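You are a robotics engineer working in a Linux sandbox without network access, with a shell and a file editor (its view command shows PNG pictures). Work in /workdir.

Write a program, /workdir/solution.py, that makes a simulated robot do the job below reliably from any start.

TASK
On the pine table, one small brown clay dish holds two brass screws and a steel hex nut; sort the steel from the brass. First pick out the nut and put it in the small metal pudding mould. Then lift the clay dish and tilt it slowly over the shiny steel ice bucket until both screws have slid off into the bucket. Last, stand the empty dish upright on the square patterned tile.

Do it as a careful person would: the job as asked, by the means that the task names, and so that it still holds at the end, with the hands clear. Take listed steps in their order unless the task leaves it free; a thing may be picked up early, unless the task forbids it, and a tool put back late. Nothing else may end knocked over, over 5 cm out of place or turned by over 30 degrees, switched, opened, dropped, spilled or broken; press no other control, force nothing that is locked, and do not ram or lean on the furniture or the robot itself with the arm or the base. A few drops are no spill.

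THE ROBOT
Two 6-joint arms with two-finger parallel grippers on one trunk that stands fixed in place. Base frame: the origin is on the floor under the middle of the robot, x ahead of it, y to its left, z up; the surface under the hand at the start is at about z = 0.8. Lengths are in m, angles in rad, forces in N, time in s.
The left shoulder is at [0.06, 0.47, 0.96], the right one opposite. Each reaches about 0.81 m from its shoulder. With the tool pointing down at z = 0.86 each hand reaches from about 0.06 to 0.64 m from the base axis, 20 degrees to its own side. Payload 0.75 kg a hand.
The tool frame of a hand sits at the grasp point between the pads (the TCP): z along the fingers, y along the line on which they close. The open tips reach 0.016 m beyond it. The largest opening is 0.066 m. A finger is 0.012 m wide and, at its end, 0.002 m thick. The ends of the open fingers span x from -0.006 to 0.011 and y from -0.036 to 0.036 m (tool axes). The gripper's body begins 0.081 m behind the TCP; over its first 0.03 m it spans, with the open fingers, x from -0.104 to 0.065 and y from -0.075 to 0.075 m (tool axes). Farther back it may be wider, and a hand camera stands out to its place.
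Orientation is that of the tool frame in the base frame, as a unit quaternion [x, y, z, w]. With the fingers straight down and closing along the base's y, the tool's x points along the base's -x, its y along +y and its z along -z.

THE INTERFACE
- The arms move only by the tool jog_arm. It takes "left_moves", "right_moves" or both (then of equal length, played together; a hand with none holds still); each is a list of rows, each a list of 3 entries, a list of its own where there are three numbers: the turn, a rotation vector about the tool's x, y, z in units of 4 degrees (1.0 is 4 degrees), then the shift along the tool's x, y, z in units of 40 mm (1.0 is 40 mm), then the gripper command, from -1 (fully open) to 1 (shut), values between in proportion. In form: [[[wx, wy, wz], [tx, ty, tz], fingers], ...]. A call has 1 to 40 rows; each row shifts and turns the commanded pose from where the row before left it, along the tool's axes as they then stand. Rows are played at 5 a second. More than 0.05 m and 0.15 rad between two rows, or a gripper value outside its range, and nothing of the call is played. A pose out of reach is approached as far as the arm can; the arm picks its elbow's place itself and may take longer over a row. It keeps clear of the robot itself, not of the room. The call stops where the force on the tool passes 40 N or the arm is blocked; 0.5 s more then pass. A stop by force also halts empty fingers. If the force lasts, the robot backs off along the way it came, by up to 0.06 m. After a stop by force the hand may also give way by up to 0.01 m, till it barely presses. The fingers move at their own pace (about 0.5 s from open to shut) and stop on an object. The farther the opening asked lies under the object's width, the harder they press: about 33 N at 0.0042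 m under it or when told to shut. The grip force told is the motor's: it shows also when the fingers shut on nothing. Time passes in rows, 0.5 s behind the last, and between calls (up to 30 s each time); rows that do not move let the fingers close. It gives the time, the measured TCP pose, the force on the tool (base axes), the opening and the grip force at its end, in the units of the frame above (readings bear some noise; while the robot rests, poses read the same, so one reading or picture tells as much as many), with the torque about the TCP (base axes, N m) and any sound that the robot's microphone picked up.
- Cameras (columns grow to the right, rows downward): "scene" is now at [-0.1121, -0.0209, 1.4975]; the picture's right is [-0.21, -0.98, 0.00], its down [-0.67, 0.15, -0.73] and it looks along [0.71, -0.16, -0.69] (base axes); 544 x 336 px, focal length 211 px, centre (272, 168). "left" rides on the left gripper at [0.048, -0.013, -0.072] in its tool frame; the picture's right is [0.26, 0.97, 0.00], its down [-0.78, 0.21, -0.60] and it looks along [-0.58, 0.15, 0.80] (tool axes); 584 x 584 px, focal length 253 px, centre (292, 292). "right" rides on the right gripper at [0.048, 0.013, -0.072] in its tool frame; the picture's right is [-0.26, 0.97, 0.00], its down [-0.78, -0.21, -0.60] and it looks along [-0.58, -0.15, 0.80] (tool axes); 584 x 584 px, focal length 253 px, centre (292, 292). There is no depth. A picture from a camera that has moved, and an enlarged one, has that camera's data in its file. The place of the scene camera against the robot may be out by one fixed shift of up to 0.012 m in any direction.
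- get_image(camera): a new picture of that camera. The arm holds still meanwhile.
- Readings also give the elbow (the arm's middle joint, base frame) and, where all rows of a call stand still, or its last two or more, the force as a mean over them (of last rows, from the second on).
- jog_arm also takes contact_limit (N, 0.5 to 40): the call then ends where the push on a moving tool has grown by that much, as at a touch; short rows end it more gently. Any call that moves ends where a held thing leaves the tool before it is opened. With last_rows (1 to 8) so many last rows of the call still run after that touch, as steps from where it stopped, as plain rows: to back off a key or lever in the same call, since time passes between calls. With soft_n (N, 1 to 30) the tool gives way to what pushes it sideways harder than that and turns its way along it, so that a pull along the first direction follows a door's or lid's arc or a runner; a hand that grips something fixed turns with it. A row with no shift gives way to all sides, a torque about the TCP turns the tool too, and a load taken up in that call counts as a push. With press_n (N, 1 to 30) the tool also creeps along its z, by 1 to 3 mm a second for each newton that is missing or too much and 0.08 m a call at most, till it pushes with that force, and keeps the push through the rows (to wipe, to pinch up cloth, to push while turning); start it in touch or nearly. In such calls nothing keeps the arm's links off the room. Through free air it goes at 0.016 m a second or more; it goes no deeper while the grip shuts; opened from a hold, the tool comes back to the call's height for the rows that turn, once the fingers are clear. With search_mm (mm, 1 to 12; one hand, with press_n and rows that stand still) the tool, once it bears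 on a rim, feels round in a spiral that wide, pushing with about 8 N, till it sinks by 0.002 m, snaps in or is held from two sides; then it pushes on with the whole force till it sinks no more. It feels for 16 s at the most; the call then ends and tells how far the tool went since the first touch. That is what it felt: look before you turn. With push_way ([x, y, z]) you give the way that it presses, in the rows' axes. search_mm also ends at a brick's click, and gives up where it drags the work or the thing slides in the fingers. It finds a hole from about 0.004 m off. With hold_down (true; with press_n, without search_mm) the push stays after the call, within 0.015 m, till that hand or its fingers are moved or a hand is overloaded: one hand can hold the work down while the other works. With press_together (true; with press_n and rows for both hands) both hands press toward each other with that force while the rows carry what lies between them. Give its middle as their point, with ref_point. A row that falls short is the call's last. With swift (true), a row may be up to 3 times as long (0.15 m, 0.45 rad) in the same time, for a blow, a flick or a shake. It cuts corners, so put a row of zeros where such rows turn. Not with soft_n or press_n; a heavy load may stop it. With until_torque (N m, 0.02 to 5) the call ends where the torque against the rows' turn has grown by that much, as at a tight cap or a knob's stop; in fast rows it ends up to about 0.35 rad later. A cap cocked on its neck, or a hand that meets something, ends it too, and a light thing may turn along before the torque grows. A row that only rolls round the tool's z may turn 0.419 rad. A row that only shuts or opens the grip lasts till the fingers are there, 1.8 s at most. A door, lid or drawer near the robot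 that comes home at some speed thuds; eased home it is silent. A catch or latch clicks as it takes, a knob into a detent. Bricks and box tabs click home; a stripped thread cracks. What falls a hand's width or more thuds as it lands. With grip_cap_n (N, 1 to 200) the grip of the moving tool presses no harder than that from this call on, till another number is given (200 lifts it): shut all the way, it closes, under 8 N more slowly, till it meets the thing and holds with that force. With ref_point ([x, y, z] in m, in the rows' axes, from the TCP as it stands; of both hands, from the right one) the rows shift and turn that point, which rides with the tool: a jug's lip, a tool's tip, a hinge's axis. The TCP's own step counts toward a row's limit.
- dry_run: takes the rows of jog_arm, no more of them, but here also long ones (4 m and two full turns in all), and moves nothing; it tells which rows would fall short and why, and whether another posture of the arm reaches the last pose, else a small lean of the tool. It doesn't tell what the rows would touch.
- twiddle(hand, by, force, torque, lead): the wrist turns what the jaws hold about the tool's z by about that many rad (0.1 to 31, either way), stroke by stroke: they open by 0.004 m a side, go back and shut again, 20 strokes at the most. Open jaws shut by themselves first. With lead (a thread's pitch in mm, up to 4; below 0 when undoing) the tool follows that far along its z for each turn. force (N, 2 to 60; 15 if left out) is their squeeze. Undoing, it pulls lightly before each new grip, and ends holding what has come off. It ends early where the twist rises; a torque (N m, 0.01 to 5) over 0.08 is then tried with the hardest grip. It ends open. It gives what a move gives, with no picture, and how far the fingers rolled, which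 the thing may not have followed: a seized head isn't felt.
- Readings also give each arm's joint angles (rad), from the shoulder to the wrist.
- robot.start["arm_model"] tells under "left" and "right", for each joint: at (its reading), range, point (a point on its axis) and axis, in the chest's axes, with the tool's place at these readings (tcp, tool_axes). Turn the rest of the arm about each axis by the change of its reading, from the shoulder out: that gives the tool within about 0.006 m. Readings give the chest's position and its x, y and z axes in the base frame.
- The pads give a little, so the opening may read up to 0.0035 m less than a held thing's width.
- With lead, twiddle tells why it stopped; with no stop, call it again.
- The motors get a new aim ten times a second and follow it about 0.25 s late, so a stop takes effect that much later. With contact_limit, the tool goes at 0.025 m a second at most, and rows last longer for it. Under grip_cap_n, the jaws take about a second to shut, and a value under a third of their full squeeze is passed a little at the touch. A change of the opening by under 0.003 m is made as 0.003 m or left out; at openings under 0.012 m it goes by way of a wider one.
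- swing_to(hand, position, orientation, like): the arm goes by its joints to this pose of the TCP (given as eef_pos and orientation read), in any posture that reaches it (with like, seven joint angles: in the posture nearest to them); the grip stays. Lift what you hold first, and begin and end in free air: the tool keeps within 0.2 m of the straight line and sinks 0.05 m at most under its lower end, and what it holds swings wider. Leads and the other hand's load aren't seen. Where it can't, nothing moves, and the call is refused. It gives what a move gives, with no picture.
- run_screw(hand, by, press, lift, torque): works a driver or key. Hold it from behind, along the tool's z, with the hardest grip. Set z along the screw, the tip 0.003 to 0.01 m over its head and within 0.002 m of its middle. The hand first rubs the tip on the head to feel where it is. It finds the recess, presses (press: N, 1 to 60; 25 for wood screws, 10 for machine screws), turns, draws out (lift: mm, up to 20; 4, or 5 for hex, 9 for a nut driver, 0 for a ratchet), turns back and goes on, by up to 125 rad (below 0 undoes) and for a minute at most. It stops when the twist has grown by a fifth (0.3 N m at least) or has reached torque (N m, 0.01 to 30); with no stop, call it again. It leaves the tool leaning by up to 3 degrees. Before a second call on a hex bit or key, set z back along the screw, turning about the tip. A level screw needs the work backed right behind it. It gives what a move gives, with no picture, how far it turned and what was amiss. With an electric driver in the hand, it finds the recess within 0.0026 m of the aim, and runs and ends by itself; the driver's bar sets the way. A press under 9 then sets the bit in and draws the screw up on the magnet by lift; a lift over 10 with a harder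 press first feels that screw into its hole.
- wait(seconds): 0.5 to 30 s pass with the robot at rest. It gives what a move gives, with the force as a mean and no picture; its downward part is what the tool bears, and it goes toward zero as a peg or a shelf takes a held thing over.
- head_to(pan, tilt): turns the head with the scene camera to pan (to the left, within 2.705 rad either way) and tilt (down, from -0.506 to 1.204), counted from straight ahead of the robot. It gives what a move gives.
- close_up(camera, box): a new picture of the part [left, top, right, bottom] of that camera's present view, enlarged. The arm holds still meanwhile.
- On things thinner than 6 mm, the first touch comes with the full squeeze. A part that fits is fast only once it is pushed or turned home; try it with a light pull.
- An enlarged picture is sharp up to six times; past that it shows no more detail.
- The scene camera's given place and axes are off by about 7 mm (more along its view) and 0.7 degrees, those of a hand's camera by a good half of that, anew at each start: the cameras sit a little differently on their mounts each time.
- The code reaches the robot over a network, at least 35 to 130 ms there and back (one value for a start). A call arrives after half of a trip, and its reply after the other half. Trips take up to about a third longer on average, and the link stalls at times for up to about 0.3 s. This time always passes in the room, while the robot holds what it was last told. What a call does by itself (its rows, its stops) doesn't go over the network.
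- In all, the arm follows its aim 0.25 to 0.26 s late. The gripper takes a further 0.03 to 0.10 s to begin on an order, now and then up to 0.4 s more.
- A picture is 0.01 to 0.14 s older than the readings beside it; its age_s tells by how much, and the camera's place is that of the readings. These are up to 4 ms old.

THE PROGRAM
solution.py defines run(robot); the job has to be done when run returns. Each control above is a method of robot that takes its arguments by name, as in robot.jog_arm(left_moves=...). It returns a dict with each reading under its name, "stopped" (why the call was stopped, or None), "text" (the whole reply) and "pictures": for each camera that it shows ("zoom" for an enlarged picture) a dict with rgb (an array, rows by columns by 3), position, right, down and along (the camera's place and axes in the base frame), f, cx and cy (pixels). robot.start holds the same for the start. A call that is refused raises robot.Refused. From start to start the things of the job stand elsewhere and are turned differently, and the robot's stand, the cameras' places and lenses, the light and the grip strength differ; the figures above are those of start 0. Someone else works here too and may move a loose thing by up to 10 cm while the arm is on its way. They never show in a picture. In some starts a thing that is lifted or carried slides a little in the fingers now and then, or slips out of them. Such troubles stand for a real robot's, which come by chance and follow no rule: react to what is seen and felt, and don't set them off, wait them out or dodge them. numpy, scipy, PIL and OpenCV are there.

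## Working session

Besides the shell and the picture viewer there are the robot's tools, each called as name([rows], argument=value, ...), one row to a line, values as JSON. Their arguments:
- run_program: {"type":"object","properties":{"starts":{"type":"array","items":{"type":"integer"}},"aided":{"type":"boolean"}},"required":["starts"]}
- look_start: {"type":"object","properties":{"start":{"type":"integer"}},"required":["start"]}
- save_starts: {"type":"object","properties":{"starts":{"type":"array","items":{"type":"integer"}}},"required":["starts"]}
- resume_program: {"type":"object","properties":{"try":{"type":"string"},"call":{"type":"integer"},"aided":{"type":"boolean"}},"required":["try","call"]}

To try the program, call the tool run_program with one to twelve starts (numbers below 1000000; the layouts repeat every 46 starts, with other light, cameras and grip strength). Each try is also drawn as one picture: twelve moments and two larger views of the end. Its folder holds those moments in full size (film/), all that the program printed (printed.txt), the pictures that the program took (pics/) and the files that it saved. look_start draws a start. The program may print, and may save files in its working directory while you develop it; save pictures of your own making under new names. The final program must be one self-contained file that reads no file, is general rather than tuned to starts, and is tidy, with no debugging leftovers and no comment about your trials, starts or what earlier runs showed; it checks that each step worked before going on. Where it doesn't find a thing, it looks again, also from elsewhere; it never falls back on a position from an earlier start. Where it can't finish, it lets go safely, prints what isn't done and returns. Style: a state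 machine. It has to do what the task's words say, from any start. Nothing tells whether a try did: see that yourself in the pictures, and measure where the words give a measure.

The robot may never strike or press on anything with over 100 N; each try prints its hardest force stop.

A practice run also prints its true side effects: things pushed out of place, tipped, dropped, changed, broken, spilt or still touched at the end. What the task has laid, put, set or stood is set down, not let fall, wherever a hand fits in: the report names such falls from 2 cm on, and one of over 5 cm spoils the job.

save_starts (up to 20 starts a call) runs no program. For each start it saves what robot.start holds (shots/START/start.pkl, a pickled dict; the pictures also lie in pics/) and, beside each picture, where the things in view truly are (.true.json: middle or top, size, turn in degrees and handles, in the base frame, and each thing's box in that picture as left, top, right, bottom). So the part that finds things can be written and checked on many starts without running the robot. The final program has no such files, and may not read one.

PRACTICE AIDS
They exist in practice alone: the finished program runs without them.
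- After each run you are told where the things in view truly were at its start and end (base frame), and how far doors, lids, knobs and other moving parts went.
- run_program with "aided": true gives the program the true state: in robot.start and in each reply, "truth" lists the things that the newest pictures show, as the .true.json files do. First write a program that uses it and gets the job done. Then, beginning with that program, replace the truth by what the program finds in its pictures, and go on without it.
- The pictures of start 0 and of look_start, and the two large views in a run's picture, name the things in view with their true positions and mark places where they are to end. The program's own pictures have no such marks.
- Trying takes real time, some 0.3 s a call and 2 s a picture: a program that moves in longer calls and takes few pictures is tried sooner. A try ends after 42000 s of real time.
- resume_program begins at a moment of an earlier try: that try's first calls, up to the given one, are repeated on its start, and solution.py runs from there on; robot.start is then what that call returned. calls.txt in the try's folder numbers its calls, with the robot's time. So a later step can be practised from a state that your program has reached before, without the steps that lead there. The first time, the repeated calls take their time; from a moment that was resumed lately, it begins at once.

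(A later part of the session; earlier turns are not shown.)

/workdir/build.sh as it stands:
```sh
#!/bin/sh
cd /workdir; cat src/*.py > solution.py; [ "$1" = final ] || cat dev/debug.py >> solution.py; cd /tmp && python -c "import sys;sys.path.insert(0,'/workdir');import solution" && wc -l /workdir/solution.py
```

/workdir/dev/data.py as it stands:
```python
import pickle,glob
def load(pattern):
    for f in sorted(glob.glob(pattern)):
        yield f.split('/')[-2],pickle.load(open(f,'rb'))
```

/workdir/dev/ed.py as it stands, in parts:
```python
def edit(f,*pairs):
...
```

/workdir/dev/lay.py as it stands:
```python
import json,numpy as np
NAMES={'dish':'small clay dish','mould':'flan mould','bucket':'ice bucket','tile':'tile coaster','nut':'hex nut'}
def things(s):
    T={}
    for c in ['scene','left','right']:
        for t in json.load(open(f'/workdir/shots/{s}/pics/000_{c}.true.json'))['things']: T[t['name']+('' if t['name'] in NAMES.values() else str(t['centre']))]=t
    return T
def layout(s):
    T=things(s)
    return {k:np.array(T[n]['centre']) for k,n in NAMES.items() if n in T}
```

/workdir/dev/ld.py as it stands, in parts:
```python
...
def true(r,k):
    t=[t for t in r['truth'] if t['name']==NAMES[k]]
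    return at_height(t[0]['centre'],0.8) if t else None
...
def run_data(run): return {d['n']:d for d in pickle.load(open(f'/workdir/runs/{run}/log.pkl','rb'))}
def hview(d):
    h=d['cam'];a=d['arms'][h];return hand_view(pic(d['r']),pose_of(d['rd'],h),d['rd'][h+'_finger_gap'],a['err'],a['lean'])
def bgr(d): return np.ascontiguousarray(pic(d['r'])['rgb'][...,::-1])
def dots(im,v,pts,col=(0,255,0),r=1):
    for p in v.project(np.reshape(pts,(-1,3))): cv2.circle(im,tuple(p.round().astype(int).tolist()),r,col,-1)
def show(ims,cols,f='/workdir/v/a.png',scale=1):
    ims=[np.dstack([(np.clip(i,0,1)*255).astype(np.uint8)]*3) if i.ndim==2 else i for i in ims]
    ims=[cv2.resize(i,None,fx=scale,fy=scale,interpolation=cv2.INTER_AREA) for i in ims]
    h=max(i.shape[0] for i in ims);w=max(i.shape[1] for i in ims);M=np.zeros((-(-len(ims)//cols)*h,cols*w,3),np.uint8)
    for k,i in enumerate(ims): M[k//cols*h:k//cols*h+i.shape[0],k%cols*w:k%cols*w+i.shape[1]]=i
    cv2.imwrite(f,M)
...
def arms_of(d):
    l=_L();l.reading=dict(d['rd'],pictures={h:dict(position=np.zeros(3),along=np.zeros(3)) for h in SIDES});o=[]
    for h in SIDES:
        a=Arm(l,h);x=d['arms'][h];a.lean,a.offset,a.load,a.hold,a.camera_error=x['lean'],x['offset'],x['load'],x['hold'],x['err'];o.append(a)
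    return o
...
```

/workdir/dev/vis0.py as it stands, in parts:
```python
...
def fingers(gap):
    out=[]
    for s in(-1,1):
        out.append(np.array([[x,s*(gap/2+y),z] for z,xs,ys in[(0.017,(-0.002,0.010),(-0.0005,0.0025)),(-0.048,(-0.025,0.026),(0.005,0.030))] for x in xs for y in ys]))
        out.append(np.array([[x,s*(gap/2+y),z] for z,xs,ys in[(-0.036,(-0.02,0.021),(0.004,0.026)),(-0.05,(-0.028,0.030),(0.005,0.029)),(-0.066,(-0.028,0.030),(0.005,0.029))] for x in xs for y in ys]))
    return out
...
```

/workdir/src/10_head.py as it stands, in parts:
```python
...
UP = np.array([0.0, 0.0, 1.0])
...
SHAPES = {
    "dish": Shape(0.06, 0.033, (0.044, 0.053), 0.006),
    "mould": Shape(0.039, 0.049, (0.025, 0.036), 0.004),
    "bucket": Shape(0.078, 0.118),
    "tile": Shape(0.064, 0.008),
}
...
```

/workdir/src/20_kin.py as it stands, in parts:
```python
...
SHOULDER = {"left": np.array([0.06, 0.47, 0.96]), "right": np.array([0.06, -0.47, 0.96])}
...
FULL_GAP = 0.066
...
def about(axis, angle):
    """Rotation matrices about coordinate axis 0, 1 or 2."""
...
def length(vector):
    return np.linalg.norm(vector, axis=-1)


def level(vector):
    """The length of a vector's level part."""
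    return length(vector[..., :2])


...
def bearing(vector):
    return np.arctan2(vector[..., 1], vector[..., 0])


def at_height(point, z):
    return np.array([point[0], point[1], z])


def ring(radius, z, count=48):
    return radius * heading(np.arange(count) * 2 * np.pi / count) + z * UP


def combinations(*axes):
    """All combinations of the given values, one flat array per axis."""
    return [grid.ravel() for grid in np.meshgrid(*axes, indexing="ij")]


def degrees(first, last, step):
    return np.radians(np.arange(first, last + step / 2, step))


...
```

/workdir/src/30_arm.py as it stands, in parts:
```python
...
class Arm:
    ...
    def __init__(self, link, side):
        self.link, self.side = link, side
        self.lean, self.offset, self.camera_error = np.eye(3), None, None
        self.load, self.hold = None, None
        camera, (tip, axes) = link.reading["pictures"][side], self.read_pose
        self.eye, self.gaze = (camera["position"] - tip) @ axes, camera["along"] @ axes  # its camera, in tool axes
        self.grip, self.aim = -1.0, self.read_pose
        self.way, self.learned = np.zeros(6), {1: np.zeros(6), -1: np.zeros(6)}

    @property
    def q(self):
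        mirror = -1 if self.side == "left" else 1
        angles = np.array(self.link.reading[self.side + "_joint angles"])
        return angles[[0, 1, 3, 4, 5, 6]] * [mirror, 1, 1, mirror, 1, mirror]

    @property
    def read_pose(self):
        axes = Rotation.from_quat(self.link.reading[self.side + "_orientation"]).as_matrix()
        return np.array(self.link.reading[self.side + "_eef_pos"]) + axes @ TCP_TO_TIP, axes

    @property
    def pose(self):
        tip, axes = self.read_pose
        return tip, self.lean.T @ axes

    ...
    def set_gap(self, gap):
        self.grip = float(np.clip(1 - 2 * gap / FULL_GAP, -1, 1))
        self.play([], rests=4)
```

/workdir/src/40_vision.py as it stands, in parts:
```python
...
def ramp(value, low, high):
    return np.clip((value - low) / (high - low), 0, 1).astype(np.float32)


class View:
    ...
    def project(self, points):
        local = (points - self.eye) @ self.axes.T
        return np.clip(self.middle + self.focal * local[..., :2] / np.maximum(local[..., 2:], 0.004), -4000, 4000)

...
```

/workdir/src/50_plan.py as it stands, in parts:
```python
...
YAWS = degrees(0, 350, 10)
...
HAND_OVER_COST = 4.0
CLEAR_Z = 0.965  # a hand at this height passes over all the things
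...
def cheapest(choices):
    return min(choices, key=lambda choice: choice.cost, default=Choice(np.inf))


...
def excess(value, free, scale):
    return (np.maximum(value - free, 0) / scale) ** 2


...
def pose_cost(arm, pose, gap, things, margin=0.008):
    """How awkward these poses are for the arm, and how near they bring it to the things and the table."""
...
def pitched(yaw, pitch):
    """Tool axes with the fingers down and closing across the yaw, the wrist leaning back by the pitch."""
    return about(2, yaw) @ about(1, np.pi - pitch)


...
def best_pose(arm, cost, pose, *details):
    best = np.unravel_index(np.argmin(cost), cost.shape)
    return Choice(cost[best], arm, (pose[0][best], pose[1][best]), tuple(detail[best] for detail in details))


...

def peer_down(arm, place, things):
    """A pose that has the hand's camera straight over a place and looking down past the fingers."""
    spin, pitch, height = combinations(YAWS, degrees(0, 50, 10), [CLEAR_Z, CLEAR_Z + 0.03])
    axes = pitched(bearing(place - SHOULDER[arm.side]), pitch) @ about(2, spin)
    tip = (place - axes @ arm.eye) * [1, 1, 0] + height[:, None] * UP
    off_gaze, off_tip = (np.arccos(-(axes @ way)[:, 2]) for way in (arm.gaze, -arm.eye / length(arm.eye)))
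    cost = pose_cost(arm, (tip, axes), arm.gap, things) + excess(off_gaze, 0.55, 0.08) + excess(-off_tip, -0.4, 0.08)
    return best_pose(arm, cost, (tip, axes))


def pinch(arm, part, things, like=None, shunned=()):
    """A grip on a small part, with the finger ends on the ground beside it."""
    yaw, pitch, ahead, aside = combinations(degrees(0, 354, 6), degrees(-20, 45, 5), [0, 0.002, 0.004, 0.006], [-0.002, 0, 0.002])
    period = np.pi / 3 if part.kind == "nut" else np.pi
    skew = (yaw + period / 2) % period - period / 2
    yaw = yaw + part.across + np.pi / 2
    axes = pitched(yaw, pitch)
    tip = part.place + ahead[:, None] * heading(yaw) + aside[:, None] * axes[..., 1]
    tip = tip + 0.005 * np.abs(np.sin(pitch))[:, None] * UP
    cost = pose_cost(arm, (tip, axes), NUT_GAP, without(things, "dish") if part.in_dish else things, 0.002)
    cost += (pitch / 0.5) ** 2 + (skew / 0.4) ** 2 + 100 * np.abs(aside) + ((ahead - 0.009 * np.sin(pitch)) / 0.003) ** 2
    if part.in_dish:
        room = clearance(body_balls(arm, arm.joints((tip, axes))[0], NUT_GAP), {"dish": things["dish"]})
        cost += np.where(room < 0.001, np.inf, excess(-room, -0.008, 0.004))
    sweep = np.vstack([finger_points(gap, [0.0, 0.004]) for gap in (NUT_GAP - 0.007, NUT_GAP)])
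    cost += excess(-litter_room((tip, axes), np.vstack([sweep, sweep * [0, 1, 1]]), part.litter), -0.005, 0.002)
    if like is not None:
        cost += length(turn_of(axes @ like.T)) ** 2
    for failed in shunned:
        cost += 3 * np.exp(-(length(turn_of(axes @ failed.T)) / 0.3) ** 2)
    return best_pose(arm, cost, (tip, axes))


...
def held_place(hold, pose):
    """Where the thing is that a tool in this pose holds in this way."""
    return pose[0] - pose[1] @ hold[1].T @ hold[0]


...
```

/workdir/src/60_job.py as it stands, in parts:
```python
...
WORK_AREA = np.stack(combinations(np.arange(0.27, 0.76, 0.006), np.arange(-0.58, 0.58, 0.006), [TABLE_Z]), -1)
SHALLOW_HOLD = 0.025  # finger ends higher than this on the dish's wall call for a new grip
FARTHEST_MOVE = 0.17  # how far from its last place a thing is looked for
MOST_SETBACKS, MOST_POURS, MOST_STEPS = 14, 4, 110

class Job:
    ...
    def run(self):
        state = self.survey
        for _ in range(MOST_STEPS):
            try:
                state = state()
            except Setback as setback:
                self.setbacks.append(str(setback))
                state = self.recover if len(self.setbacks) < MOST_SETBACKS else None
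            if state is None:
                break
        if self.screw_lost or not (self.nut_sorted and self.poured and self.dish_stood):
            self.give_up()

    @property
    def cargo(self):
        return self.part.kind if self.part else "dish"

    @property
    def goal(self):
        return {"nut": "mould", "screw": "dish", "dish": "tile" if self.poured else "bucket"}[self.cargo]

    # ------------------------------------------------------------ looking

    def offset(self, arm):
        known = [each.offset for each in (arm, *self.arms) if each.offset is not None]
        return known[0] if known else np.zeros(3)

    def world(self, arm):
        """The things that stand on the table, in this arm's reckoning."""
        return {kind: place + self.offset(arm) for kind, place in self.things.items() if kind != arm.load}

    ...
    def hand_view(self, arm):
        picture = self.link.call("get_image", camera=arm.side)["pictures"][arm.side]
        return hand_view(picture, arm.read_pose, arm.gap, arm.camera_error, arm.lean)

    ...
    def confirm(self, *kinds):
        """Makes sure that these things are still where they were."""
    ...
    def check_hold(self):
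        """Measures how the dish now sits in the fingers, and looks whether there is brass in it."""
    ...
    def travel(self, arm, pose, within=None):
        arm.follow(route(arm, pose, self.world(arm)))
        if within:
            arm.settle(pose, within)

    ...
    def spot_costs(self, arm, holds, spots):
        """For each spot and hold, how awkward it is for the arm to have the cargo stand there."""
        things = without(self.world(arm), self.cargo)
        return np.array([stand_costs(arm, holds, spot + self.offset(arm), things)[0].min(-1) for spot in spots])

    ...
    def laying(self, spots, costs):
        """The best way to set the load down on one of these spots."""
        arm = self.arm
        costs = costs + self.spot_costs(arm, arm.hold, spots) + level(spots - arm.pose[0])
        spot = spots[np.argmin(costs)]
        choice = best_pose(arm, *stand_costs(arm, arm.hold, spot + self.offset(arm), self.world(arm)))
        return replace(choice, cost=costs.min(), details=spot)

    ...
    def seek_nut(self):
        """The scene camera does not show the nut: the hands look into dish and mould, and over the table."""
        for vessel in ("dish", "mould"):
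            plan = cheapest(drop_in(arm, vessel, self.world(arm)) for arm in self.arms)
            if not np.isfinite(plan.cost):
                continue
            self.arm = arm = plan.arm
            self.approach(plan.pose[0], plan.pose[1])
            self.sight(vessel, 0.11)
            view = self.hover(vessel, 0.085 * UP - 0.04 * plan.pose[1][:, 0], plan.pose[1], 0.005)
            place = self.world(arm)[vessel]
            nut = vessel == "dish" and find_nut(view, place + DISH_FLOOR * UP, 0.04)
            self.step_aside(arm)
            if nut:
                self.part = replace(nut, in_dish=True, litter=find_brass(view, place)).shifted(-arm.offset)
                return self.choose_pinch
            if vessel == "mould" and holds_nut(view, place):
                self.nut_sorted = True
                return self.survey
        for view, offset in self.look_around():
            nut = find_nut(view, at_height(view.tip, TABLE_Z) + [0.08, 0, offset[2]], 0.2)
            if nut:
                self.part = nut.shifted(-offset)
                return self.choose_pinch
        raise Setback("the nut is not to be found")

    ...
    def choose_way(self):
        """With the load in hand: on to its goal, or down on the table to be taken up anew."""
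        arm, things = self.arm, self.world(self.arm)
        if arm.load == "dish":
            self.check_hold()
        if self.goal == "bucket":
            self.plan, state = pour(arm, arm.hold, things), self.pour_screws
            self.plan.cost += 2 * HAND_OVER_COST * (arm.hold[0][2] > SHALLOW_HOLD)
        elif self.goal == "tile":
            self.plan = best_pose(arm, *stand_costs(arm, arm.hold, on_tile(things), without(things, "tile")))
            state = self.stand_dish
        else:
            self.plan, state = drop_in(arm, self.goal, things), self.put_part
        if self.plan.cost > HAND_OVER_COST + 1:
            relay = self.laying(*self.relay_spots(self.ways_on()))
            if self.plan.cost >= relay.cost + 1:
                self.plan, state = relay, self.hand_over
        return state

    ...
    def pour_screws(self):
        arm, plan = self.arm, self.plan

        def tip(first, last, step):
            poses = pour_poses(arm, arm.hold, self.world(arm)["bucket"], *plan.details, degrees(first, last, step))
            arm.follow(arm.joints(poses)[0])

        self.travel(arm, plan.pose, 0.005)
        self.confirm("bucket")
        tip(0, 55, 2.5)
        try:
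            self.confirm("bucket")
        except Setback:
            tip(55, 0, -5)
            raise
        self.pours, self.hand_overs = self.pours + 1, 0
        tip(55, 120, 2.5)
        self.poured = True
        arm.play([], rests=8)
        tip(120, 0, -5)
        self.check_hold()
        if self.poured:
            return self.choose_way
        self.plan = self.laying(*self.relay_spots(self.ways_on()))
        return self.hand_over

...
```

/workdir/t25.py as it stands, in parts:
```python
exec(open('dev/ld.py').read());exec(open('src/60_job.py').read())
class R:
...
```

```bash
cd /workdir && cat dev/ld.py dev/ed.py sh.py chk.py; grep -n "PICK_DISH\|gap#\|hold#\|plan\|glide\|SETB" runs/025_start168/log.txt | head -50 | cut -c1-250
```

```text
import sys,time,pickle;sys.path.insert(0,'/workdir/dev')
from lay import *
from data import *
for f in ['10_head','20_kin','30_arm','40_vision','50_plan']: exec(open(f'/workdir/src/{f}.py').read())
np.set_printoptions(precision=3,suppress=True,linewidth=200)
def true(r,k):
    t=[t for t in r['truth'] if t['name']==NAMES[k]]
    return at_height(t[0]['centre'],0.8) if t else None
def pic(r): return list(r['pictures'].values())[0]
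def pose_of(rd,h):
    axes=Rotation.from_quat(rd[h+'_orientation']).as_matrix();return np.array(rd[h+'_eef_pos'])+axes@TCP_TO_TIP,axes
def run_data(run): return {d['n']:d for d in pickle.load(open(f'/workdir/runs/{run}/log.pkl','rb'))}
def hview(d):
    h=d['cam'];a=d['arms'][h];return hand_view(pic(d['r']),pose_of(d['rd'],h),d['rd'][h+'_finger_gap'],a['err'],a['lean'])
def bgr(d): return np.ascontiguousarray(pic(d['r'])['rgb'][...,::-1])
def dots(im,v,pts,col=(0,255,0),r=1):
    for p in v.project(np.reshape(pts,(-1,3))): cv2.circle(im,tuple(p.round().astype(int).tolist()),r,col,-1)
def show(ims,cols,f='/workdir/v/a.png',scale=1):
    ims=[np.dstack([(np.clip(i,0,1)*255).astype(np.uint8)]*3) if i.ndim==2 else i for i in ims]
    ims=[cv2.resize(i,None,fx=scale,fy=scale,interpolation=cv2.INTER_AREA) for i in ims]
    h=max(i.shape[0] for i in ims);w=max(i.shape[1] for i in ims);M=np.zeros((-(-len(ims)//cols)*h,cols*w,3),np.uint8)
    for k,i in enumerate(ims): M[k//cols*h:k//cols*h+i.shape[0],k%cols*w:k%cols*w+i.shape[1]]=i
    cv2.imwrite(f,M)
def moves(run):
    last={}
    for n,d in run_data(run).items():
        for t in d['r'].get('truth',[]):
            if t['name'] in list(NAMES.values())[:4]:
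                c=np.array(t['centre']);k=t['name']
                if k in last and level(c-last[k][1])>0.012 and not(k==NAMES['dish'] and (c[2]>0.83 or last[k][1][2]>0.83)):
                    print(run,k,'moved',((c-last[k][1])*1e3).round(),'between',last[k][0],n,d['state'],'t',d['rd']['clock'],'tips',[pose_of(x,h)[0].round(2) for x in (last[k][2],d['rd']) for h in SIDES if pose_of(x,h)[0][2]<1.1])
                last[k]=n,c,d['rd']
def held_view(d):
    v=hview(d);h=d['cam'];a=d['arms'][h];hold=a['hold'];rp=pose_of(d['rd'],h)
    v.straighten(swing(UP,a['lean'].T@rp[1]@hold[1][2]));axes=v.lean.T@rp[1]
    return v,v.tip-axes@hold[1].T@hold[0]
class _L: pass
def arms_of(d):
    l=_L();l.reading=dict(d['rd'],pictures={h:dict(position=np.zeros(3),along=np.zeros(3)) for h in SIDES});o=[]
    for h in SIDES:
        a=Arm(l,h);x=d['arms'][h];a.lean,a.offset,a.load,a.hold,a.camera_error=x['lean'],x['offset'],x['load'],x['hold'],x['err'];o.append(a)
    return o
def sview(d,show_load=False,pad=0.015):
    v=View(pic(d['r']));A=arms_of(d);off=[a.offset for a in A if a.offset is not None]
    for a in A:
        c,r=body_balls(a,a.q,a.gap,None if show_load else a.dish_hold);v.hide_balls(c-(a.offset if a.offset is not None else off[0] if off else 0),r+(0.03 if a.offset is None else pad))
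    return v
def edit(f,*pairs):
    f='/workdir/'+f;s=open(f).read()
    for a,b in pairs:
        if isinstance(a,tuple):
            i=s.index(a[0]);j=s.index(a[1],i) if a[1] else len(s);s=s[:i]+b+s[j:]
        else:
            assert s.count(a)==1,(f,a,s.count(a))
            s=s.replace(a,b)
    open(f,'w').write(s)
import sys,pickle,cv2,numpy as np,subprocess
run=sys.argv[1];cols=sys.argv[2];sc=sys.argv[3]
D={d['n']:d for d in pickle.load(open(f'runs/{run}/log.pkl','rb'))}
fs=[]
for n in sys.argv[4:]:
    p=list(D[int(n)]['r']['pictures'].values())[0];f=f'v/{n}.png';cv2.imwrite(f,p['rgb'][...,::-1]);fs.append(f)
subprocess.run(['python','mont.py','v/a.png',cols,sc]+fs)
exec(open('dev/ld.py').read())
import glob,re
for f in sorted(glob.glob(f'runs/{sys.argv[1]}_*')):
    run=f.split('/')[1];D=run_data(run);last={};scr=[];zmax=0
    for n,d in D.items():
        T=d['r'].get('truth',[])
        for t in T: last[t['name']]=t
        s=[t['centre'] for t in T if t['name']=='brass screw']
        if 'ice bucket' in last: scr.append(sum(level(np.array(c)-last['ice bucket']['centre'])<0.055 and c[2]<0.83 for c in s))
    c=lambda k:np.array(last[k]['centre']);L=open(f+'/log.txt').read()
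    sl=re.findall(r'SETBACK in (\w+) : the (\w+) slipped.*\nRECOVER.*\n  gap#\d+ .*tip \[(.*)\]',L)
    print(run[4:],'nut %.0f/%.3f'%(level(c('hex nut')-c('flan mould'))*1e3,c('hex nut')[2]),'screws',max(scr),'dish %.0f t%d'%(level(c('small clay dish')-c('tile coaster'))*1e3,last['small clay dish']['tilt']),'thuds',L.count('thud'),'HO',L.count('HAND_OVER'),'look',L.count('SEEK'),[(a,b,z.split()[-1][:4]) for a,b,z in sl],'loose',L.count('loose#'),'regrip',len(re.findall(r'gap#\d+ 0.000 -> 0.00[3-9]',L)))
6:  plan pick_part right cost 6.3 tilt 35 stretch 0.554
8:  gap#18 0.027 -> 0.0270 0.0 tip [ 0.3   -0.474  1.149]
14:  glide#31 miss [0.7 0.7 3. ] F [6.3, 5.0, 7.2]
15:  gap#32 0.000 -> 0.0165 31.8 tip [ 0.584 -0.057  0.817]
17:  plan put_part right cost 3.3 tilt 25 stretch 0.549
26:  glide#44 miss [-0.7  0.2  1.2] F [2.5, 4.6, 6.2]
27:  gap#45 0.022 -> 0.0225 0.1 tip [0.394 0.082 0.826]
28:  gap#46 0.000 -> 0.0000 22.2 tip [0.395 0.082 0.825]
36:  plan pick_dish left cost 7.2 tilt 47 stretch 0.569
37:PICK_DISH #55 t=57 left
38:  gap#56 0.026 -> 0.0261 0.1 tip [0.299 0.473 1.148]
44:  glide#68 miss [-1.4  0.3 -3. ] F [-16.6, 16.2, 5.1]
45:  gap#69 0.000 -> 0.0075 32.2 tip [ 0.523 -0.09   0.813]
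47:  hold#71 poured False [49.6  0.  24. ] up in tool [-0.64  0.07 -0.76] gap 0.0042 N(0.391,0.069,0.808 t0) M(0.390,0.063,0.824 t0) D(0.571,-0.059,0.822 t1) B(0.610,0.110,0.859 t0) S(0.561,-0.038,0.816 t1) S(0.566,-0.080,0.816 t1) T(0.550,-0.215,0.8
48:  plan pour_screws left cost 3.2 tilt 40 stretch 0.576
53:  !! SETBACK in pour_screws : the bucket is not where it was
59:  hold#80 poured False [55.5 -0.  33.9] up in tool [-0.59  0.35 -0.73] gap 0.0039 N(0.391,0.069,0.808 t0) M(0.390,0.063,0.824 t0) D(0.518,0.448,0.924 t18) B(0.609,0.117,0.859 t0) S(0.495,0.438,0.914 t18) S(0.539,0.453,0.921 t18) T(0.550,-0.215,0.8
60:  plan pour_screws left cost 8.2 tilt 43 stretch 0.539
63:  !! SETBACK in pour_screws : the dish slipped from the fingers
65:  gap#82 0.020 -> 0.0201 0.0 tip [0.532 0.018 0.983]
72:  plan pick_part right cost 2.3 tilt 15 stretch 0.480
74:  gap#97 0.027 -> 0.0270 0.1 tip [ 0.299 -0.472  1.148]
80:  gap#118 0.000 -> 0.0069 31.6 tip [ 0.43  -0.074  0.806]
82:  plan put_part right cost 1.3 tilt 20 stretch 0.543
92:  !! SETBACK in glide : the right arm is blocked
98:  plan put_part right cost 1.4 tilt 20 stretch 0.546
103:  glide#167 miss [ 8.   9.2 32.9] F [-17.6, -19.5, 19.6]
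104:  !! SETBACK in put_part : the hand does not get into the dish
110:  plan put_part right cost 1.0 tilt 15 stretch 0.532
115:  glide#190 miss [ 6.3  5.5 34.3] F [-0.2, -0.1, 30.3]
116:  !! SETBACK in put_part : the hand does not get into the dish
122:  plan put_part right cost 1.5 tilt 20 stretch 0.548
127:  glide#215 miss [ 3.5  1.7 32.4] F [-6.9, -8.0, 29.8]
128:  !! SETBACK in put_part : the hand does not get into the dish
134:  plan put_part right cost 2.0 tilt 25 stretch 0.553
141:  glide#242 miss [ 6.5  5.5 34.3] F [-10.1, -11.3, 27.2]
142:  !! SETBACK in put_part : the hand does not get into the dish
148:  plan put_part right cost 2.1 tilt 25 stretch 0.553
154:  glide#267 miss [ 7.2  5.5 34.6] F [0.4, 0.5, 31.8]
155:  !! SETBACK in put_part : the hand does not get into the dish
161:  plan put_part right cost 2.7 tilt 30 stretch 0.559
167:  glide#292 miss [ 6.2  4.9 35.1] F [4.0, 5.5, 35.9]
168:  !! SETBACK in put_part : the hand does not get into the dish
174:  plan put_part right cost 3.4 tilt 30 stretch 0.569
180:  glide#319 miss [ 4.1  3.1 34. ] F [-11.3, -10.3, 30.0]
181:  !! SETBACK in put_part : the hand does not get into the dish
187:  plan put_part right cost 3.8 tilt 30 stretch 0.576
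190:  !! SETBACK in sight : the right camera does not find the dish standing
196:  plan put_part right cost 3.8 tilt 30 stretch 0.576
199:  !! SETBACK in sight : the right camera does not find the dish standing
```

```bash
cd /workdir && for r in runs/024_* runs/025_*; do echo "== $r"; grep "hold#\|plan pick_dish\|slipped" $r/log.txt | sed -E 's/ [MBTSN]\([^)]*\)//g; s/up in tool//; s/  plan pick_dish/PLAN/' | cut -c1-140; done
```

```text
== runs/024_start107
PLAN left cost 4.8 tilt 39 stretch 0.565
  hold#71 poured False [49.3 -0.  11.4]  [-0.58  0.19 -0.79] gap 0.0083 D(0.516,-0.071,0.842 t2)
  hold#80 poured True [48.8  0.   9.6]  [-0.58  0.18 -0.79] gap 0.008 D(0.521,0.038,0.962 t1)
  hold#81 poured True [48.8  0.   9.5]  [-0.58  0.18 -0.79] gap 0.008 D(0.521,0.038,0.962 t1)
PLAN right cost 0.0 tilt 14 stretch 0.523
  hold#123 poured True [47.7  0.  10.4]  [-0.01 -0.25 -0.97] gap 0.0042 D(0.422,-0.043,0.846 t1)
== runs/024_start119
PLAN right cost 10.3 tilt 14 stretch 0.529
  hold#118 poured False [49.7  0.  11.9]  [-0.   -0.25 -0.97] gap 0.0043 D(0.566,-0.135,0.846 t1)
PLAN left cost 6.3 tilt 47 stretch 0.527
  hold#155 poured False [49.8 -0.   9.7]  [-0.65  0.26 -0.71] gap 0.0079 D(0.432,-0.097,0.849 t0)
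  hold#163 poured True [50.8  0.  11.4]  [-0.68  0.26 -0.69] gap 0.0079 D(0.518,0.030,0.966 t3)
  hold#164 poured True [50.9 -0.  11.5]  [-0.68  0.25 -0.69] gap 0.0079 D(0.518,0.030,0.966 t3)
PLAN right cost 0.0 tilt 14 stretch 0.525
  hold#206 poured True [47.8 -0.  10.9]  [-0.   -0.26 -0.97] gap 0.0043 D(0.424,-0.073,0.845 t2)
== runs/024_start124
PLAN left cost 3.2 tilt 31 stretch 0.560
  hold#77 poured False [49.8  0.   9.8]  [-0.43  0.25 -0.87] gap 0.0086 D(0.571,0.001,0.847 t1)
  hold#85 poured True [49.8  0.  10. ]  [-0.43  0.23 -0.87] gap 0.0086 D(0.537,0.172,0.971 t3)
  hold#86 poured True [50.1 -0.  10.4]  [-0.44  0.23 -0.87] gap 0.0086 D(0.537,0.172,0.971 t3)
PLAN right cost 0.0 tilt 14 stretch 0.530
  hold#128 poured True [47.8  0.  10.9]  [-0.   -0.25 -0.97] gap 0.004 D(0.459,-0.003,0.848 t1)
== runs/024_start127
PLAN left cost 1.1 tilt 17 stretch 0.537
  hold#72 poured False [47.2 -0.  11. ]  [ 0.    0.25 -0.97] gap 0.0042 D(0.518,0.042,0.846 t1)
  hold#80 poured True [49.   0.  15.3]  [-0.02  0.24 -0.97] gap 0.0042 D(0.480,0.183,0.962 t3)
  hold#81 poured True [48.2  0.  12.6]  [-0.05  0.27 -0.96] gap 0.0042 D(0.480,0.183,0.962 t3)
PLAN right cost 0.0 tilt 14 stretch 0.522
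  hold#120 poured True [49.4  0.  10.1]  [-0.01 -0.26 -0.96] gap 0.0068 D(0.439,0.009,0.839 t2)
  !! SETBACK in stand_dish : the dish slipped from the fingers
PLAN right cost 0.0 tilt 14 stretch 0.525
  hold#153 poured True [47.9  0.  11.9]  [ 0.01 -0.25 -0.97] gap 0.0042 D(0.478,-0.039,0.839 t3)
END t=211 True True True ['the dish slipped from the fingers']
== runs/024_start128
PLAN left cost 4.8 tilt 39 stretch 0.564
PLAN left cost 4.6 tilt 39 stretch 0.564
  hold#141 poured False [50.   0.   8.5]  [-0.35  0.23 -0.91] gap 0.0078 D(0.566,-0.017,0.846 t6)
  !! SETBACK in pour_screws : the dish slipped from the fingers
PLAN left cost 2.5 tilt 23 stretch 0.555
  hold#173 poured False [50.4 -0.  20.4]  [-0.36  0.21 -0.91] gap 0.0042 D(0.537,-0.010,0.837 t3)
  hold#181 poured True [51.6 -0.  25.3]  [-0.43  0.2  -0.88] gap 0.0039 D(0.534,0.168,0.969 t2)
  hold#182 poured True [51.7 -0.  25.6]  [-0.44  0.2  -0.88] gap 0.0039 D(0.534,0.168,0.969 t2)
PLAN right cost 0.0 tilt 14 stretch 0.530
  hold#223 poured True [47.3  0.  10.3]  [ 0.   -0.25 -0.97] gap 0.0042 D(0.433,0.016,0.844 t2)
PLAN right cost 2.4 tilt 14 stretch 0.546
  hold#266 poured True [49.2  0.  13. ]  [ 0.02  0.26 -0.97] gap 0.0042 D(0.543,-0.269,0.849 t2)
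END t=334 True True True ['the bucket is not where it was', 'the dish slipped from the fingers']
== runs/024_start132
PLAN left cost 1.9 tilt 23 stretch 0.539
  hold#71 poured False [49.7  0.  12.3]  [-0.32  0.25 -0.92] gap 0.0046 D(0.566,0.082,0.841 t2)
  hold#79 poured True [50.8  0.  14.3]  [-0.29  0.23 -0.93] gap 0.0043 D(0.531,0.204,0.968 t2)
  hold#80 poured True [51.   0.  14.3]  [-0.29  0.23 -0.93] gap 0.0043 D(0.531,0.204,0.968 t2)
PLAN right cost 0.0 tilt 14 stretch 0.528
  hold#122 poured True [47.2 -0.  10.9]  [-0.   -0.26 -0.97] gap 0.0041 D(0.420,0.017,0.841 t2)
== runs/024_start135
PLAN left cost 2.0 tilt 23 stretch 0.548
  hold#69 poured False [51.  -0.  13.6]  [-0.31  0.24 -0.92] gap 0.0071 D(0.517,-0.002,0.843 t2)
  hold#77 poured True [51.2 -0.  12.7]  [-0.3   0.26 -0.92] gap 0.0071 D(0.498,0.119,0.975 t2)
  hold#78 poured True [51.2  0.  12.4]  [-0.3   0.26 -0.92] gap 0.0071 D(0.498,0.119,0.975 t2)
PLAN right cost 0.0 tilt 14 stretch 0.527
  hold#121 poured True [47.1 -0.   9.8]  [-0.   -0.26 -0.97] gap 0.0041 D(0.460,-0.008,0.845 t1)
== runs/024_start136
PLAN left cost 1.3 tilt 17 stretch 0.534
  !! SETBACK in glide : the dish slipped from the fingers
PLAN left cost 1.2 tilt 17 stretch 0.534
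  hold#111 poured False [49.1  0.  24.7]  [-0.12  0.11 -0.99] gap 0.004 D(0.568,0.108,0.842 t1)
PLAN left cost 1.3 tilt 17 stretch 0.528
  hold#153 poured False [45.4 -0.   5.9]  [-0.17  0.28 -0.94] gap 0.004 D(0.531,0.083,0.841 t1)
  hold#161 poured True [52.3  0.  19.9]  [-0.22  0.19 -0.96] gap 0.004 D(0.561,0.210,0.966 t2)
  hold#162 poured True [52.4  0.  20.2]  [-0.22  0.19 -0.96] gap 0.004 D(0.561,0.210,0.966 t2)
PLAN right cost 0.7 tilt 14 stretch 0.558
  hold#205 poured True [47.2 -0.  10.1]  [-0.01 -0.25 -0.97] gap 0.004 D(0.465,0.039,0.842 t2)
END t=250 True True True ['the dish slipped from the fingers']
== runs/024_start137
PLAN left cost 2.4 tilt 31 stretch 0.549
  hold#77 poured False [51.2 -0.  26.2]  [-0.49  0.21 -0.84] gap 0.0041 D(0.520,-0.035,0.826 t3)
  !! SETBACK in hand_over : the dish slipped from the fingers
PLAN left cost 2.2 tilt 31 stretch 0.540
  hold#111 poured False [51.3  0.  13.5]  [-0.31  0.2  -0.93] gap 0.0071 D(0.503,-0.030,0.840 t1)
  hold#119 poured True [51.4 -0.  14.5]  [-0.24  0.23 -0.94] gap 0.0068 D(0.492,0.108,0.963 t8)
  hold#120 poured True [51.6  0.  14.5]  [-0.24  0.23 -0.94] gap 0.0068 D(0.492,0.108,0.963 t8)
PLAN right cost 0.0 tilt 14 stretch 0.523
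  hold#163 poured True [49.4 -0.  11.5]  [-0.02 -0.23 -0.97] gap 0.0041 D(0.401,0.013,0.845 t1)
END t=210 True True True ['the dish slipped from the fingers']
== runs/024_start98
PLAN left cost 3.7 tilt 31 stretch 0.573
  hold#72 poured False [49.9  0.  11. ]  [-0.45  0.23 -0.86] gap 0.0085 D(0.465,-0.089,0.840 t1)
  hold#80 poured True [49.4 -0.   9.8]  [-0.46  0.16 -0.87] gap 0.0077 D(0.442,0.046,0.962 t5)
  hold#81 poured True [49.4  0.   9.7]  [-0.46  0.16 -0.87] gap 0.0077 D(0.442,0.046,0.962 t5)
PLAN right cost 0.0 tilt 14 stretch 0.515
  hold#121 poured True [49.9  0.  10.2]  [ 0.01 -0.24 -0.97] gap 0.0069 D(0.383,-0.074,0.846 t1)
== runs/025_start138
PLAN right cost 8.5 tilt 17 stretch 0.490
  hold#75 poured False [46.6  0.   8.1]  [-0.17 -0.26 -0.95] gap 0.0042 D(0.516,-0.115,0.841 t1)
PLAN left cost 2.7 tilt 23 stretch 0.420
  hold#109 poured False [49.9 -0.  11.6]  [-0.32  0.24 -0.92] gap 0.0074 D(0.381,0.128,0.843 t1)
  hold#117 poured True [51.3  0.  13.3]  [-0.21  0.26 -0.94] gap 0.007 D(0.468,0.030,0.956 t7)
  hold#118 poured True [51.4 -0.  13.6]  [-0.21  0.26 -0.94] gap 0.007 D(0.468,0.030,0.956 t7)
PLAN right cost 1.6 tilt 17 stretch 0.571
  hold#176 poured True [49.7 -0.  11.3]  [-0.18 -0.24 -0.95] gap 0.007 D(0.379,0.119,0.843 t0)
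== runs/025_start151
PLAN right cost 12.3 tilt 39 stretch 0.560
  hold#77 poured False [49.1 -0.  14.9]  [-0.58 -0.23 -0.78] gap 0.0042 D(0.567,-0.020,0.844 t1)
PLAN left cost 2.1 tilt 17 stretch 0.421
  hold#113 poured False [51.1  0.  11.8]  [-0.16  0.26 -0.95] gap 0.0062 D(0.422,0.147,0.846 t2)
  hold#121 poured True [51.5  0.  15.1]  [-0.15  0.26 -0.95] gap 0.0062 D(0.537,0.126,0.963 t1)
  hold#122 poured True [51.2  0.  14.8]  [-0.16  0.26 -0.95] gap 0.0062 D(0.537,0.126,0.963 t1)
PLAN right cost 3.2 tilt 31 stretch 0.569
  hold#179 poured True [49.  -0.  14.4]  [-0.43 -0.22 -0.87] gap 0.0044 D(0.426,0.117,0.843 t1)
== runs/025_start161
PLAN right cost 7.8 tilt 47 stretch 0.505
  hold#77 poured False [50.1  0.  11.1]  [-0.69 -0.24 -0.68] gap 0.0108 D(0.515,-0.150,0.847 t1)
  hold#86 poured True [48.3  0.  15. ]  [-0.58 -0.18 -0.8 ] gap 0.0073 D(0.499,0.059,0.957 t11)
  hold#87 poured True [48.3  0.  15. ]  [-0.57 -0.18 -0.8 ] gap 0.0073 D(0.499,0.059,0.957 t11)
== runs/025_start168
PLAN left cost 7.2 tilt 47 stretch 0.569
  hold#71 poured False [49.6  0.  24. ]  [-0.64  0.07 -0.76] gap 0.0042 D(0.571,-0.059,0.822 t1)
  hold#80 poured False [55.5 -0.  33.9]  [-0.59  0.35 -0.73] gap 0.0039 D(0.518,0.448,0.924 t18)
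  !! SETBACK in pour_screws : the dish slipped from the fingers
  !! SETBACK in put_part : the screw slipped from the fingers
PLAN left cost 5.7 tilt 39 stretch 0.563
END t=427 True False False ['the bucket is not where it was', 'the dish slipped from the fingers', 'the right arm is blocked', 'the hand doe
== runs/025_start175
PLAN left cost 3.2 tilt 31 stretch 0.555
  hold#77 poured False [48.   0.  10.9]  [-0.45  0.22 -0.86] gap 0.0041 D(0.612,0.056,0.841 t1)
  hold#85 poured True [48.5 -0.  12.6]  [-0.48  0.22 -0.85] gap 0.0041 D(0.606,0.211,0.966 t2)
  hold#86 poured True [48.4  0.  12.4]  [-0.48  0.22 -0.85] gap 0.0041 D(0.606,0.211,0.966 t2)
== runs/025_start183
PLAN left cost 2.7 tilt 31 stretch 0.556
  hold#77 poured False [49.7  0.  11.6]  [-0.45  0.15 -0.88] gap 0.007 D(0.518,-0.028,0.845 t4)
  hold#85 poured True [48.6 -0.   8.6]  [-0.45  0.17 -0.88] gap 0.0069 D(0.500,0.108,0.967 t3)
  hold#86 poured True [48.6 -0.   8.6]  [-0.44  0.17 -0.88] gap 0.0069 D(0.500,0.108,0.967 t3)
PLAN right cost 0.0 tilt 14 stretch 0.528
  hold#140 poured True [47.2  0.   9.4]  [-0.01 -0.26 -0.97] gap 0.0042 D(0.414,0.003,0.845 t1)
```

```bash
cd /workdir && cat > t40.py <<'E'
exec(open('dev/ld.py').read())
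import glob
ims=[]
for f in sorted(glob.glob('runs/025_*')):
    run=f.split('/')[1];D=run_data(run)
    for n,d in D.items():
        if d['state']=='count_screws':
            v=hview(d);b=d['things']['bucket']+d['arms'][d['cam']]['offset'];im=bgr(d).copy()
            dots(im,v,b+ring(0.0625,0.118,24));dots(im,v,b+ring(0.05,0.007,24),(255,0,0))
            print(run,n,d['cam'],v.eye,b,[np.round(t['centre'],3) for t in d['r']['truth'] if t['name'] in('brass screw','ice bucket')])
            ims.append(im)
show(ims,3,scale=0.8)
E
python t40.py
```

```text
025_start138 146 left [0.561 0.042 1.046] [0.556 0.045 0.801] [array([0.56 , 0.048, 0.859]), array([0.56 , 0.072, 0.807]), array([0.557, 0.031, 0.808])]
025_start151 150 left [0.617 0.156 1.053] [0.616 0.161 0.803] [array([0.61 , 0.153, 0.859]), array([0.62 , 0.128, 0.808]), array([0.606, 0.156, 0.808])]Traceback (most recent call last):
  File "/workdir/t40.py", line 8, in <module>
    v=hview(d);b=d['things']['bucket']+d['arms'][d['cam']]['offset'];im=bgr(d).copy()
                 ~~~~~~~~~~~~~~~~~~~~~^~~~~~~~~~~~~~~~~~~~~~~~~~~~~~
TypeError: unsupported operand type(s) for +: 'float' and 'NoneType'
```

View /workdir/v/a.png

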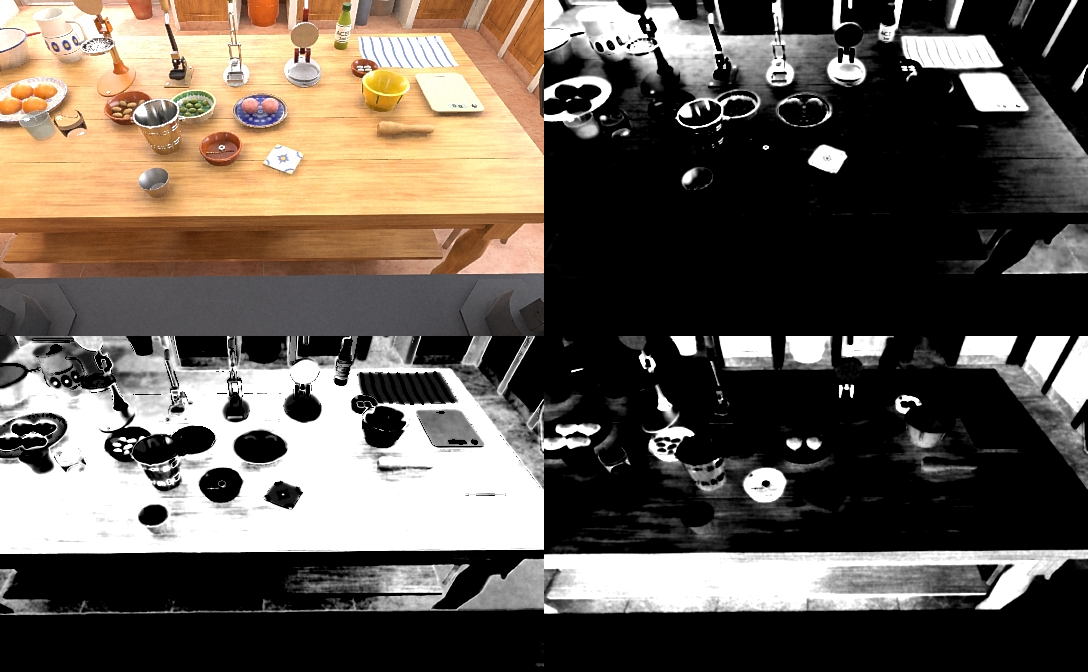

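```bash
cd /workdir && cat > t40.py <<'E'
exec(open('dev/ld.py').read())
import glob
ims=[]
for f in sorted(glob.glob('runs/025_*')):
    run=f.split('/')[1];D=run_data(run)
    for n,d in D.items():
        if d['state']=='count_screws':
            off=[o for o in [d['arms'][d['cam']]['offset']]+[a['offset'] for a in d['arms'].values()] if o is not None][0]
            v=hview(d);b=d['things']['bucket']+off;im=bgr(d).copy()
            dots(im,v,b+ring(0.0625,0.118,24));dots(im,v,b+ring(0.05,0.007,24),(255,0,0))
            print(run,n,d['cam'],v.eye,b,[np.round(t['centre'],3) for t in d['r']['truth'] if t['name'] in('brass screw','ice bucket')])
            c=v.project(b+0.06*UP).astype(int);x,y=np.clip(c-150,0,284)
            ims.append(cv2.resize(im[y:y+300,x:x+300],None,fx=1.5,fy=1.5))
show(ims,3)
E
python t40.py
```

```text
025_start138 146 left [0.561 0.042 1.046] [0.556 0.045 0.801] [array([0.56 , 0.048, 0.859]), array([0.56 , 0.072, 0.807]), array([0.557, 0.031, 0.808])]
025_start151 150 left [0.617 0.156 1.053] [0.616 0.161 0.803] [array([0.61 , 0.153, 0.859]), array([0.62 , 0.128, 0.808]), array([0.606, 0.156, 0.808])]
025_start161 115 left [0.582 0.051 1.05 ] [0.579 0.053 0.803] [array([0.565, 0.041, 0.859]), array([0.547, 0.034, 0.807]), array([0.587, 0.047, 0.807])]
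025_start175 115 left [0.662 0.271 1.08 ] [0.659 0.273 0.799] [array([0.65 , 0.268, 0.859]), array([0.654, 0.252, 0.807])]
025_start183 112 left [0.563 0.137 1.053] [0.565 0.144 0.797] [array([0.56 , 0.143, 0.859]), array([0.574, 0.137, 0.807]), array([0.551, 0.126, 0.807])]
```

View /workdir/v/a.png

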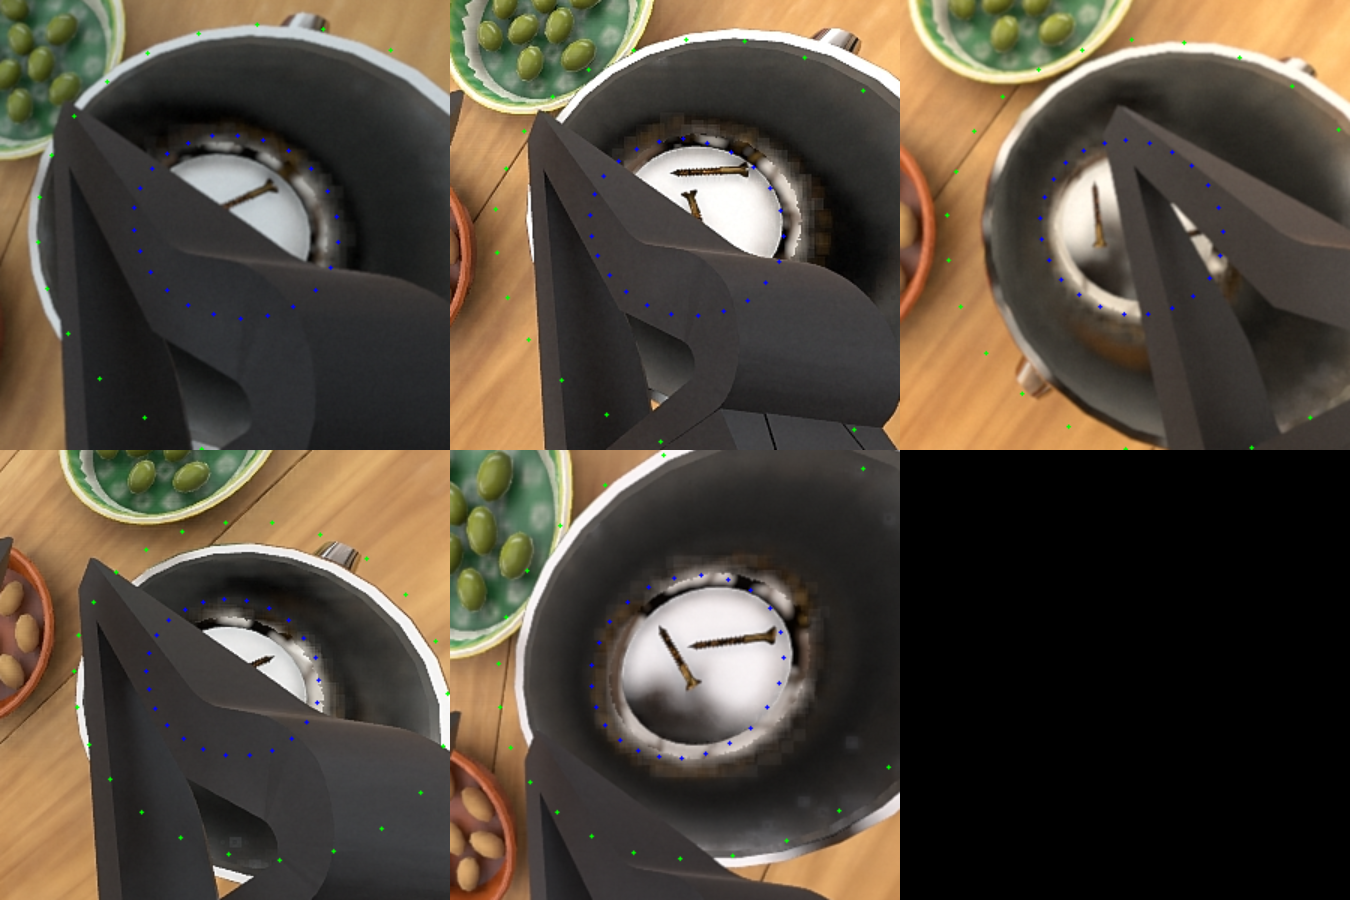

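```bash
cd /workdir && cat > e.py <<'E'
exec(open('dev/ed.py').read())
edit('src/50_plan.py',(('def peer_down','def pinch'),'''def peer_down(arm, place, things):
    """A pose that has the hand's camera straight over a place and looking down between the open fingers."""
    spin, pitch, height = combinations(YAWS, degrees(0, 45, 5), [CLEAR_Z, CLEAR_Z + 0.03])
    axes = pitched(bearing(place - SHOULDER[arm.side]), pitch) @ about(2, spin)
    tip = (place - axes @ arm.eye) * [1, 1, 0] + height[:, None] * UP
    sight = np.array([0.012, 0.0, 0.0]) - arm.eye
    askew = np.arccos(-(axes @ sight)[:, 2] / length(sight))
    return best_pose(arm, pose_cost(arm, (tip, axes), FULL_GAP, things) + excess(askew, 0.08, 0.06), (tip, axes))


'''))
edit('src/30_arm.py',('''        self.eye, self.gaze = (camera["position"] - tip) @ axes, camera["along"] @ axes  # its camera, in tool axes
''','''        self.eye = (camera["position"] - tip) @ axes  # where its camera sits, in tool axes
'''))
edit('src/60_job.py',
('SHALLOW_HOLD = 0.025  # finger ends higher than this on the dish\'s wall call for a new grip\n',
 'SOUND_HOLD, SHALLOW_HOLD = 0.016, 0.022  # heights of the finger ends on the dish\'s wall\n'),
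('MOST_SETBACKS, MOST_POURS, MOST_STEPS = 14, 4, 110','MOST_SETBACKS, MOST_REPEATS, MOST_POURS, MOST_STEPS = 14, 5, 4, 120'),
('''                state = self.recover if len(self.setbacks) < MOST_SETBACKS else None
''','''                hopeless = len(self.setbacks) >= MOST_SETBACKS or self.setbacks.count(str(setback)) >= MOST_REPEATS
                state = None if hopeless else self.recover
'''),
('''        costs = costs + self.spot_costs(arm, arm.hold, spots) + level(spots - arm.pose[0])
''','''        distances = level(spots - held_place(arm.hold, arm.pose))
        costs = costs + self.spot_costs(arm, arm.hold, spots) + (1 + 15 * self.looseness) * distances
'''),
('''            self.plan.cost += 2 * HAND_OVER_COST * (arm.hold[0][2] > SHALLOW_HOLD)
''','''            self.plan.cost += 5 * HAND_OVER_COST * self.looseness
'''),
('''    # ------------------------------------------------------------ looking
''','''    @property
    def looseness(self):
        """How far a held dish has slid out of the fingers, from 0 to 1."""
        return float(ramp(self.arm.hold[0][2], SOUND_HOLD, SHALLOW_HOLD)) if self.arm.load == "dish" else 0.0

    # ------------------------------------------------------------ looking
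'''),
('''        self.travel(arm, plan.pose, 0.005)
        self.confirm("bucket")
''','''        self.travel(arm, plan.pose, 0.005)
        planned = arm.hold
        self.check_hold()
        if length(arm.hold[0] - planned[0]) > 0.007:
            return self.choose_way
        self.confirm("bucket")
'''),
('''        self.poured = True
        arm.play''','''        self.poured, self.counted = True, False
        arm.play'''),
('''            self.arm = arm = plan.arm
            self.travel(arm, plan.pose)
            self.hand_view(arm)
''','''            self.arm = arm = plan.arm
            arm.set_gap(FULL_GAP)
            self.travel(arm, plan.pose)
            self.hand_view(arm)
'''))
E
python e.py && ./build.sh && cat > t41.py <<'E'
exec(open('dev/ld.py').read())
D=run_data('025_start183');d=D[112];A=arms_of(d)
for a in A:
    a.lean=np.eye(3);a.eye=np.array([0.045,-0.013 if a.side=='left' else 0.013,-0.088])
out=[]
for s in range(46):
    r=pickle.load(open(f'shots/{s}/start.pkl','rb'))
    import json,glob
    T={}
    for f in glob.glob(f'shots/{s}/pics/*scene.true.json'):
        j=json.load(open(f));j=j if isinstance(j,list) else j.get('things',j)
        for t in j: T[t['name']]=t
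    th={k:at_height(T[NAMES[k]]['centre'],0.8) for k in SHAPES}
    p=cheapest(peer_down(a,th['bucket'],th) for a in A)
    out.append('%d:%s %.1f t%.0f'%(s,p.arm.side[0],p.cost,np.degrees(np.arccos(-p.pose[1][2,2]))))
print(' | '.join(out))
E
python t41.py
```

```text
1773 /workdir/solution.py
0:l 5.3 t30 | 1:l 0.9 t25 | 2:l 1.9 t25 | 3:l 0.8 t25 | 4:l 0.8 t25 | 5:l 0.8 t25 | 6:l 0.9 t25 | 7:l 1.0 t25 | 8:l 0.9 t25 | 9:l 0.9 t25 | 10:l 0.8 t25 | 11:l 0.8 t25 | 12:l 0.9 t25 | 13:l 2.4 t25 | 14:l 0.9 t25 | 15:l 1.9 t25 | 16:l 1.3 t25 | 17:l 0.9 t25 | 18:l 0.9 t25 | 19:l 0.9 t25 | 20:l 0.8 t25 | 21:l 0.9 t25 | 22:l 0.9 t25 | 23:l 9.2 t30 | 24:l 0.9 t25 | 25:l 0.9 t25 | 26:l 0.9 t25 | 27:l inf t0 | 28:l 0.9 t25 | 29:l 0.9 t25 | 30:l 6.4 t30 | 31:l 0.9 t25 | 32:l 1.3 t25 | 33:l 0.8 t25 | 34:l 0.9 t25 | 35:l 0.9 t25 | 36:l 2.9 t25 | 37:l 1.7 t25 | 38:l 0.8 t25 | 39:l 0.8 t25 | 40:l 0.9 t25 | 41:l 2.0 t25 | 42:l 0.9 t25 | 43:l 0.9 t25 | 44:l 0.9 t25 | 45:l 0.9 t25
```

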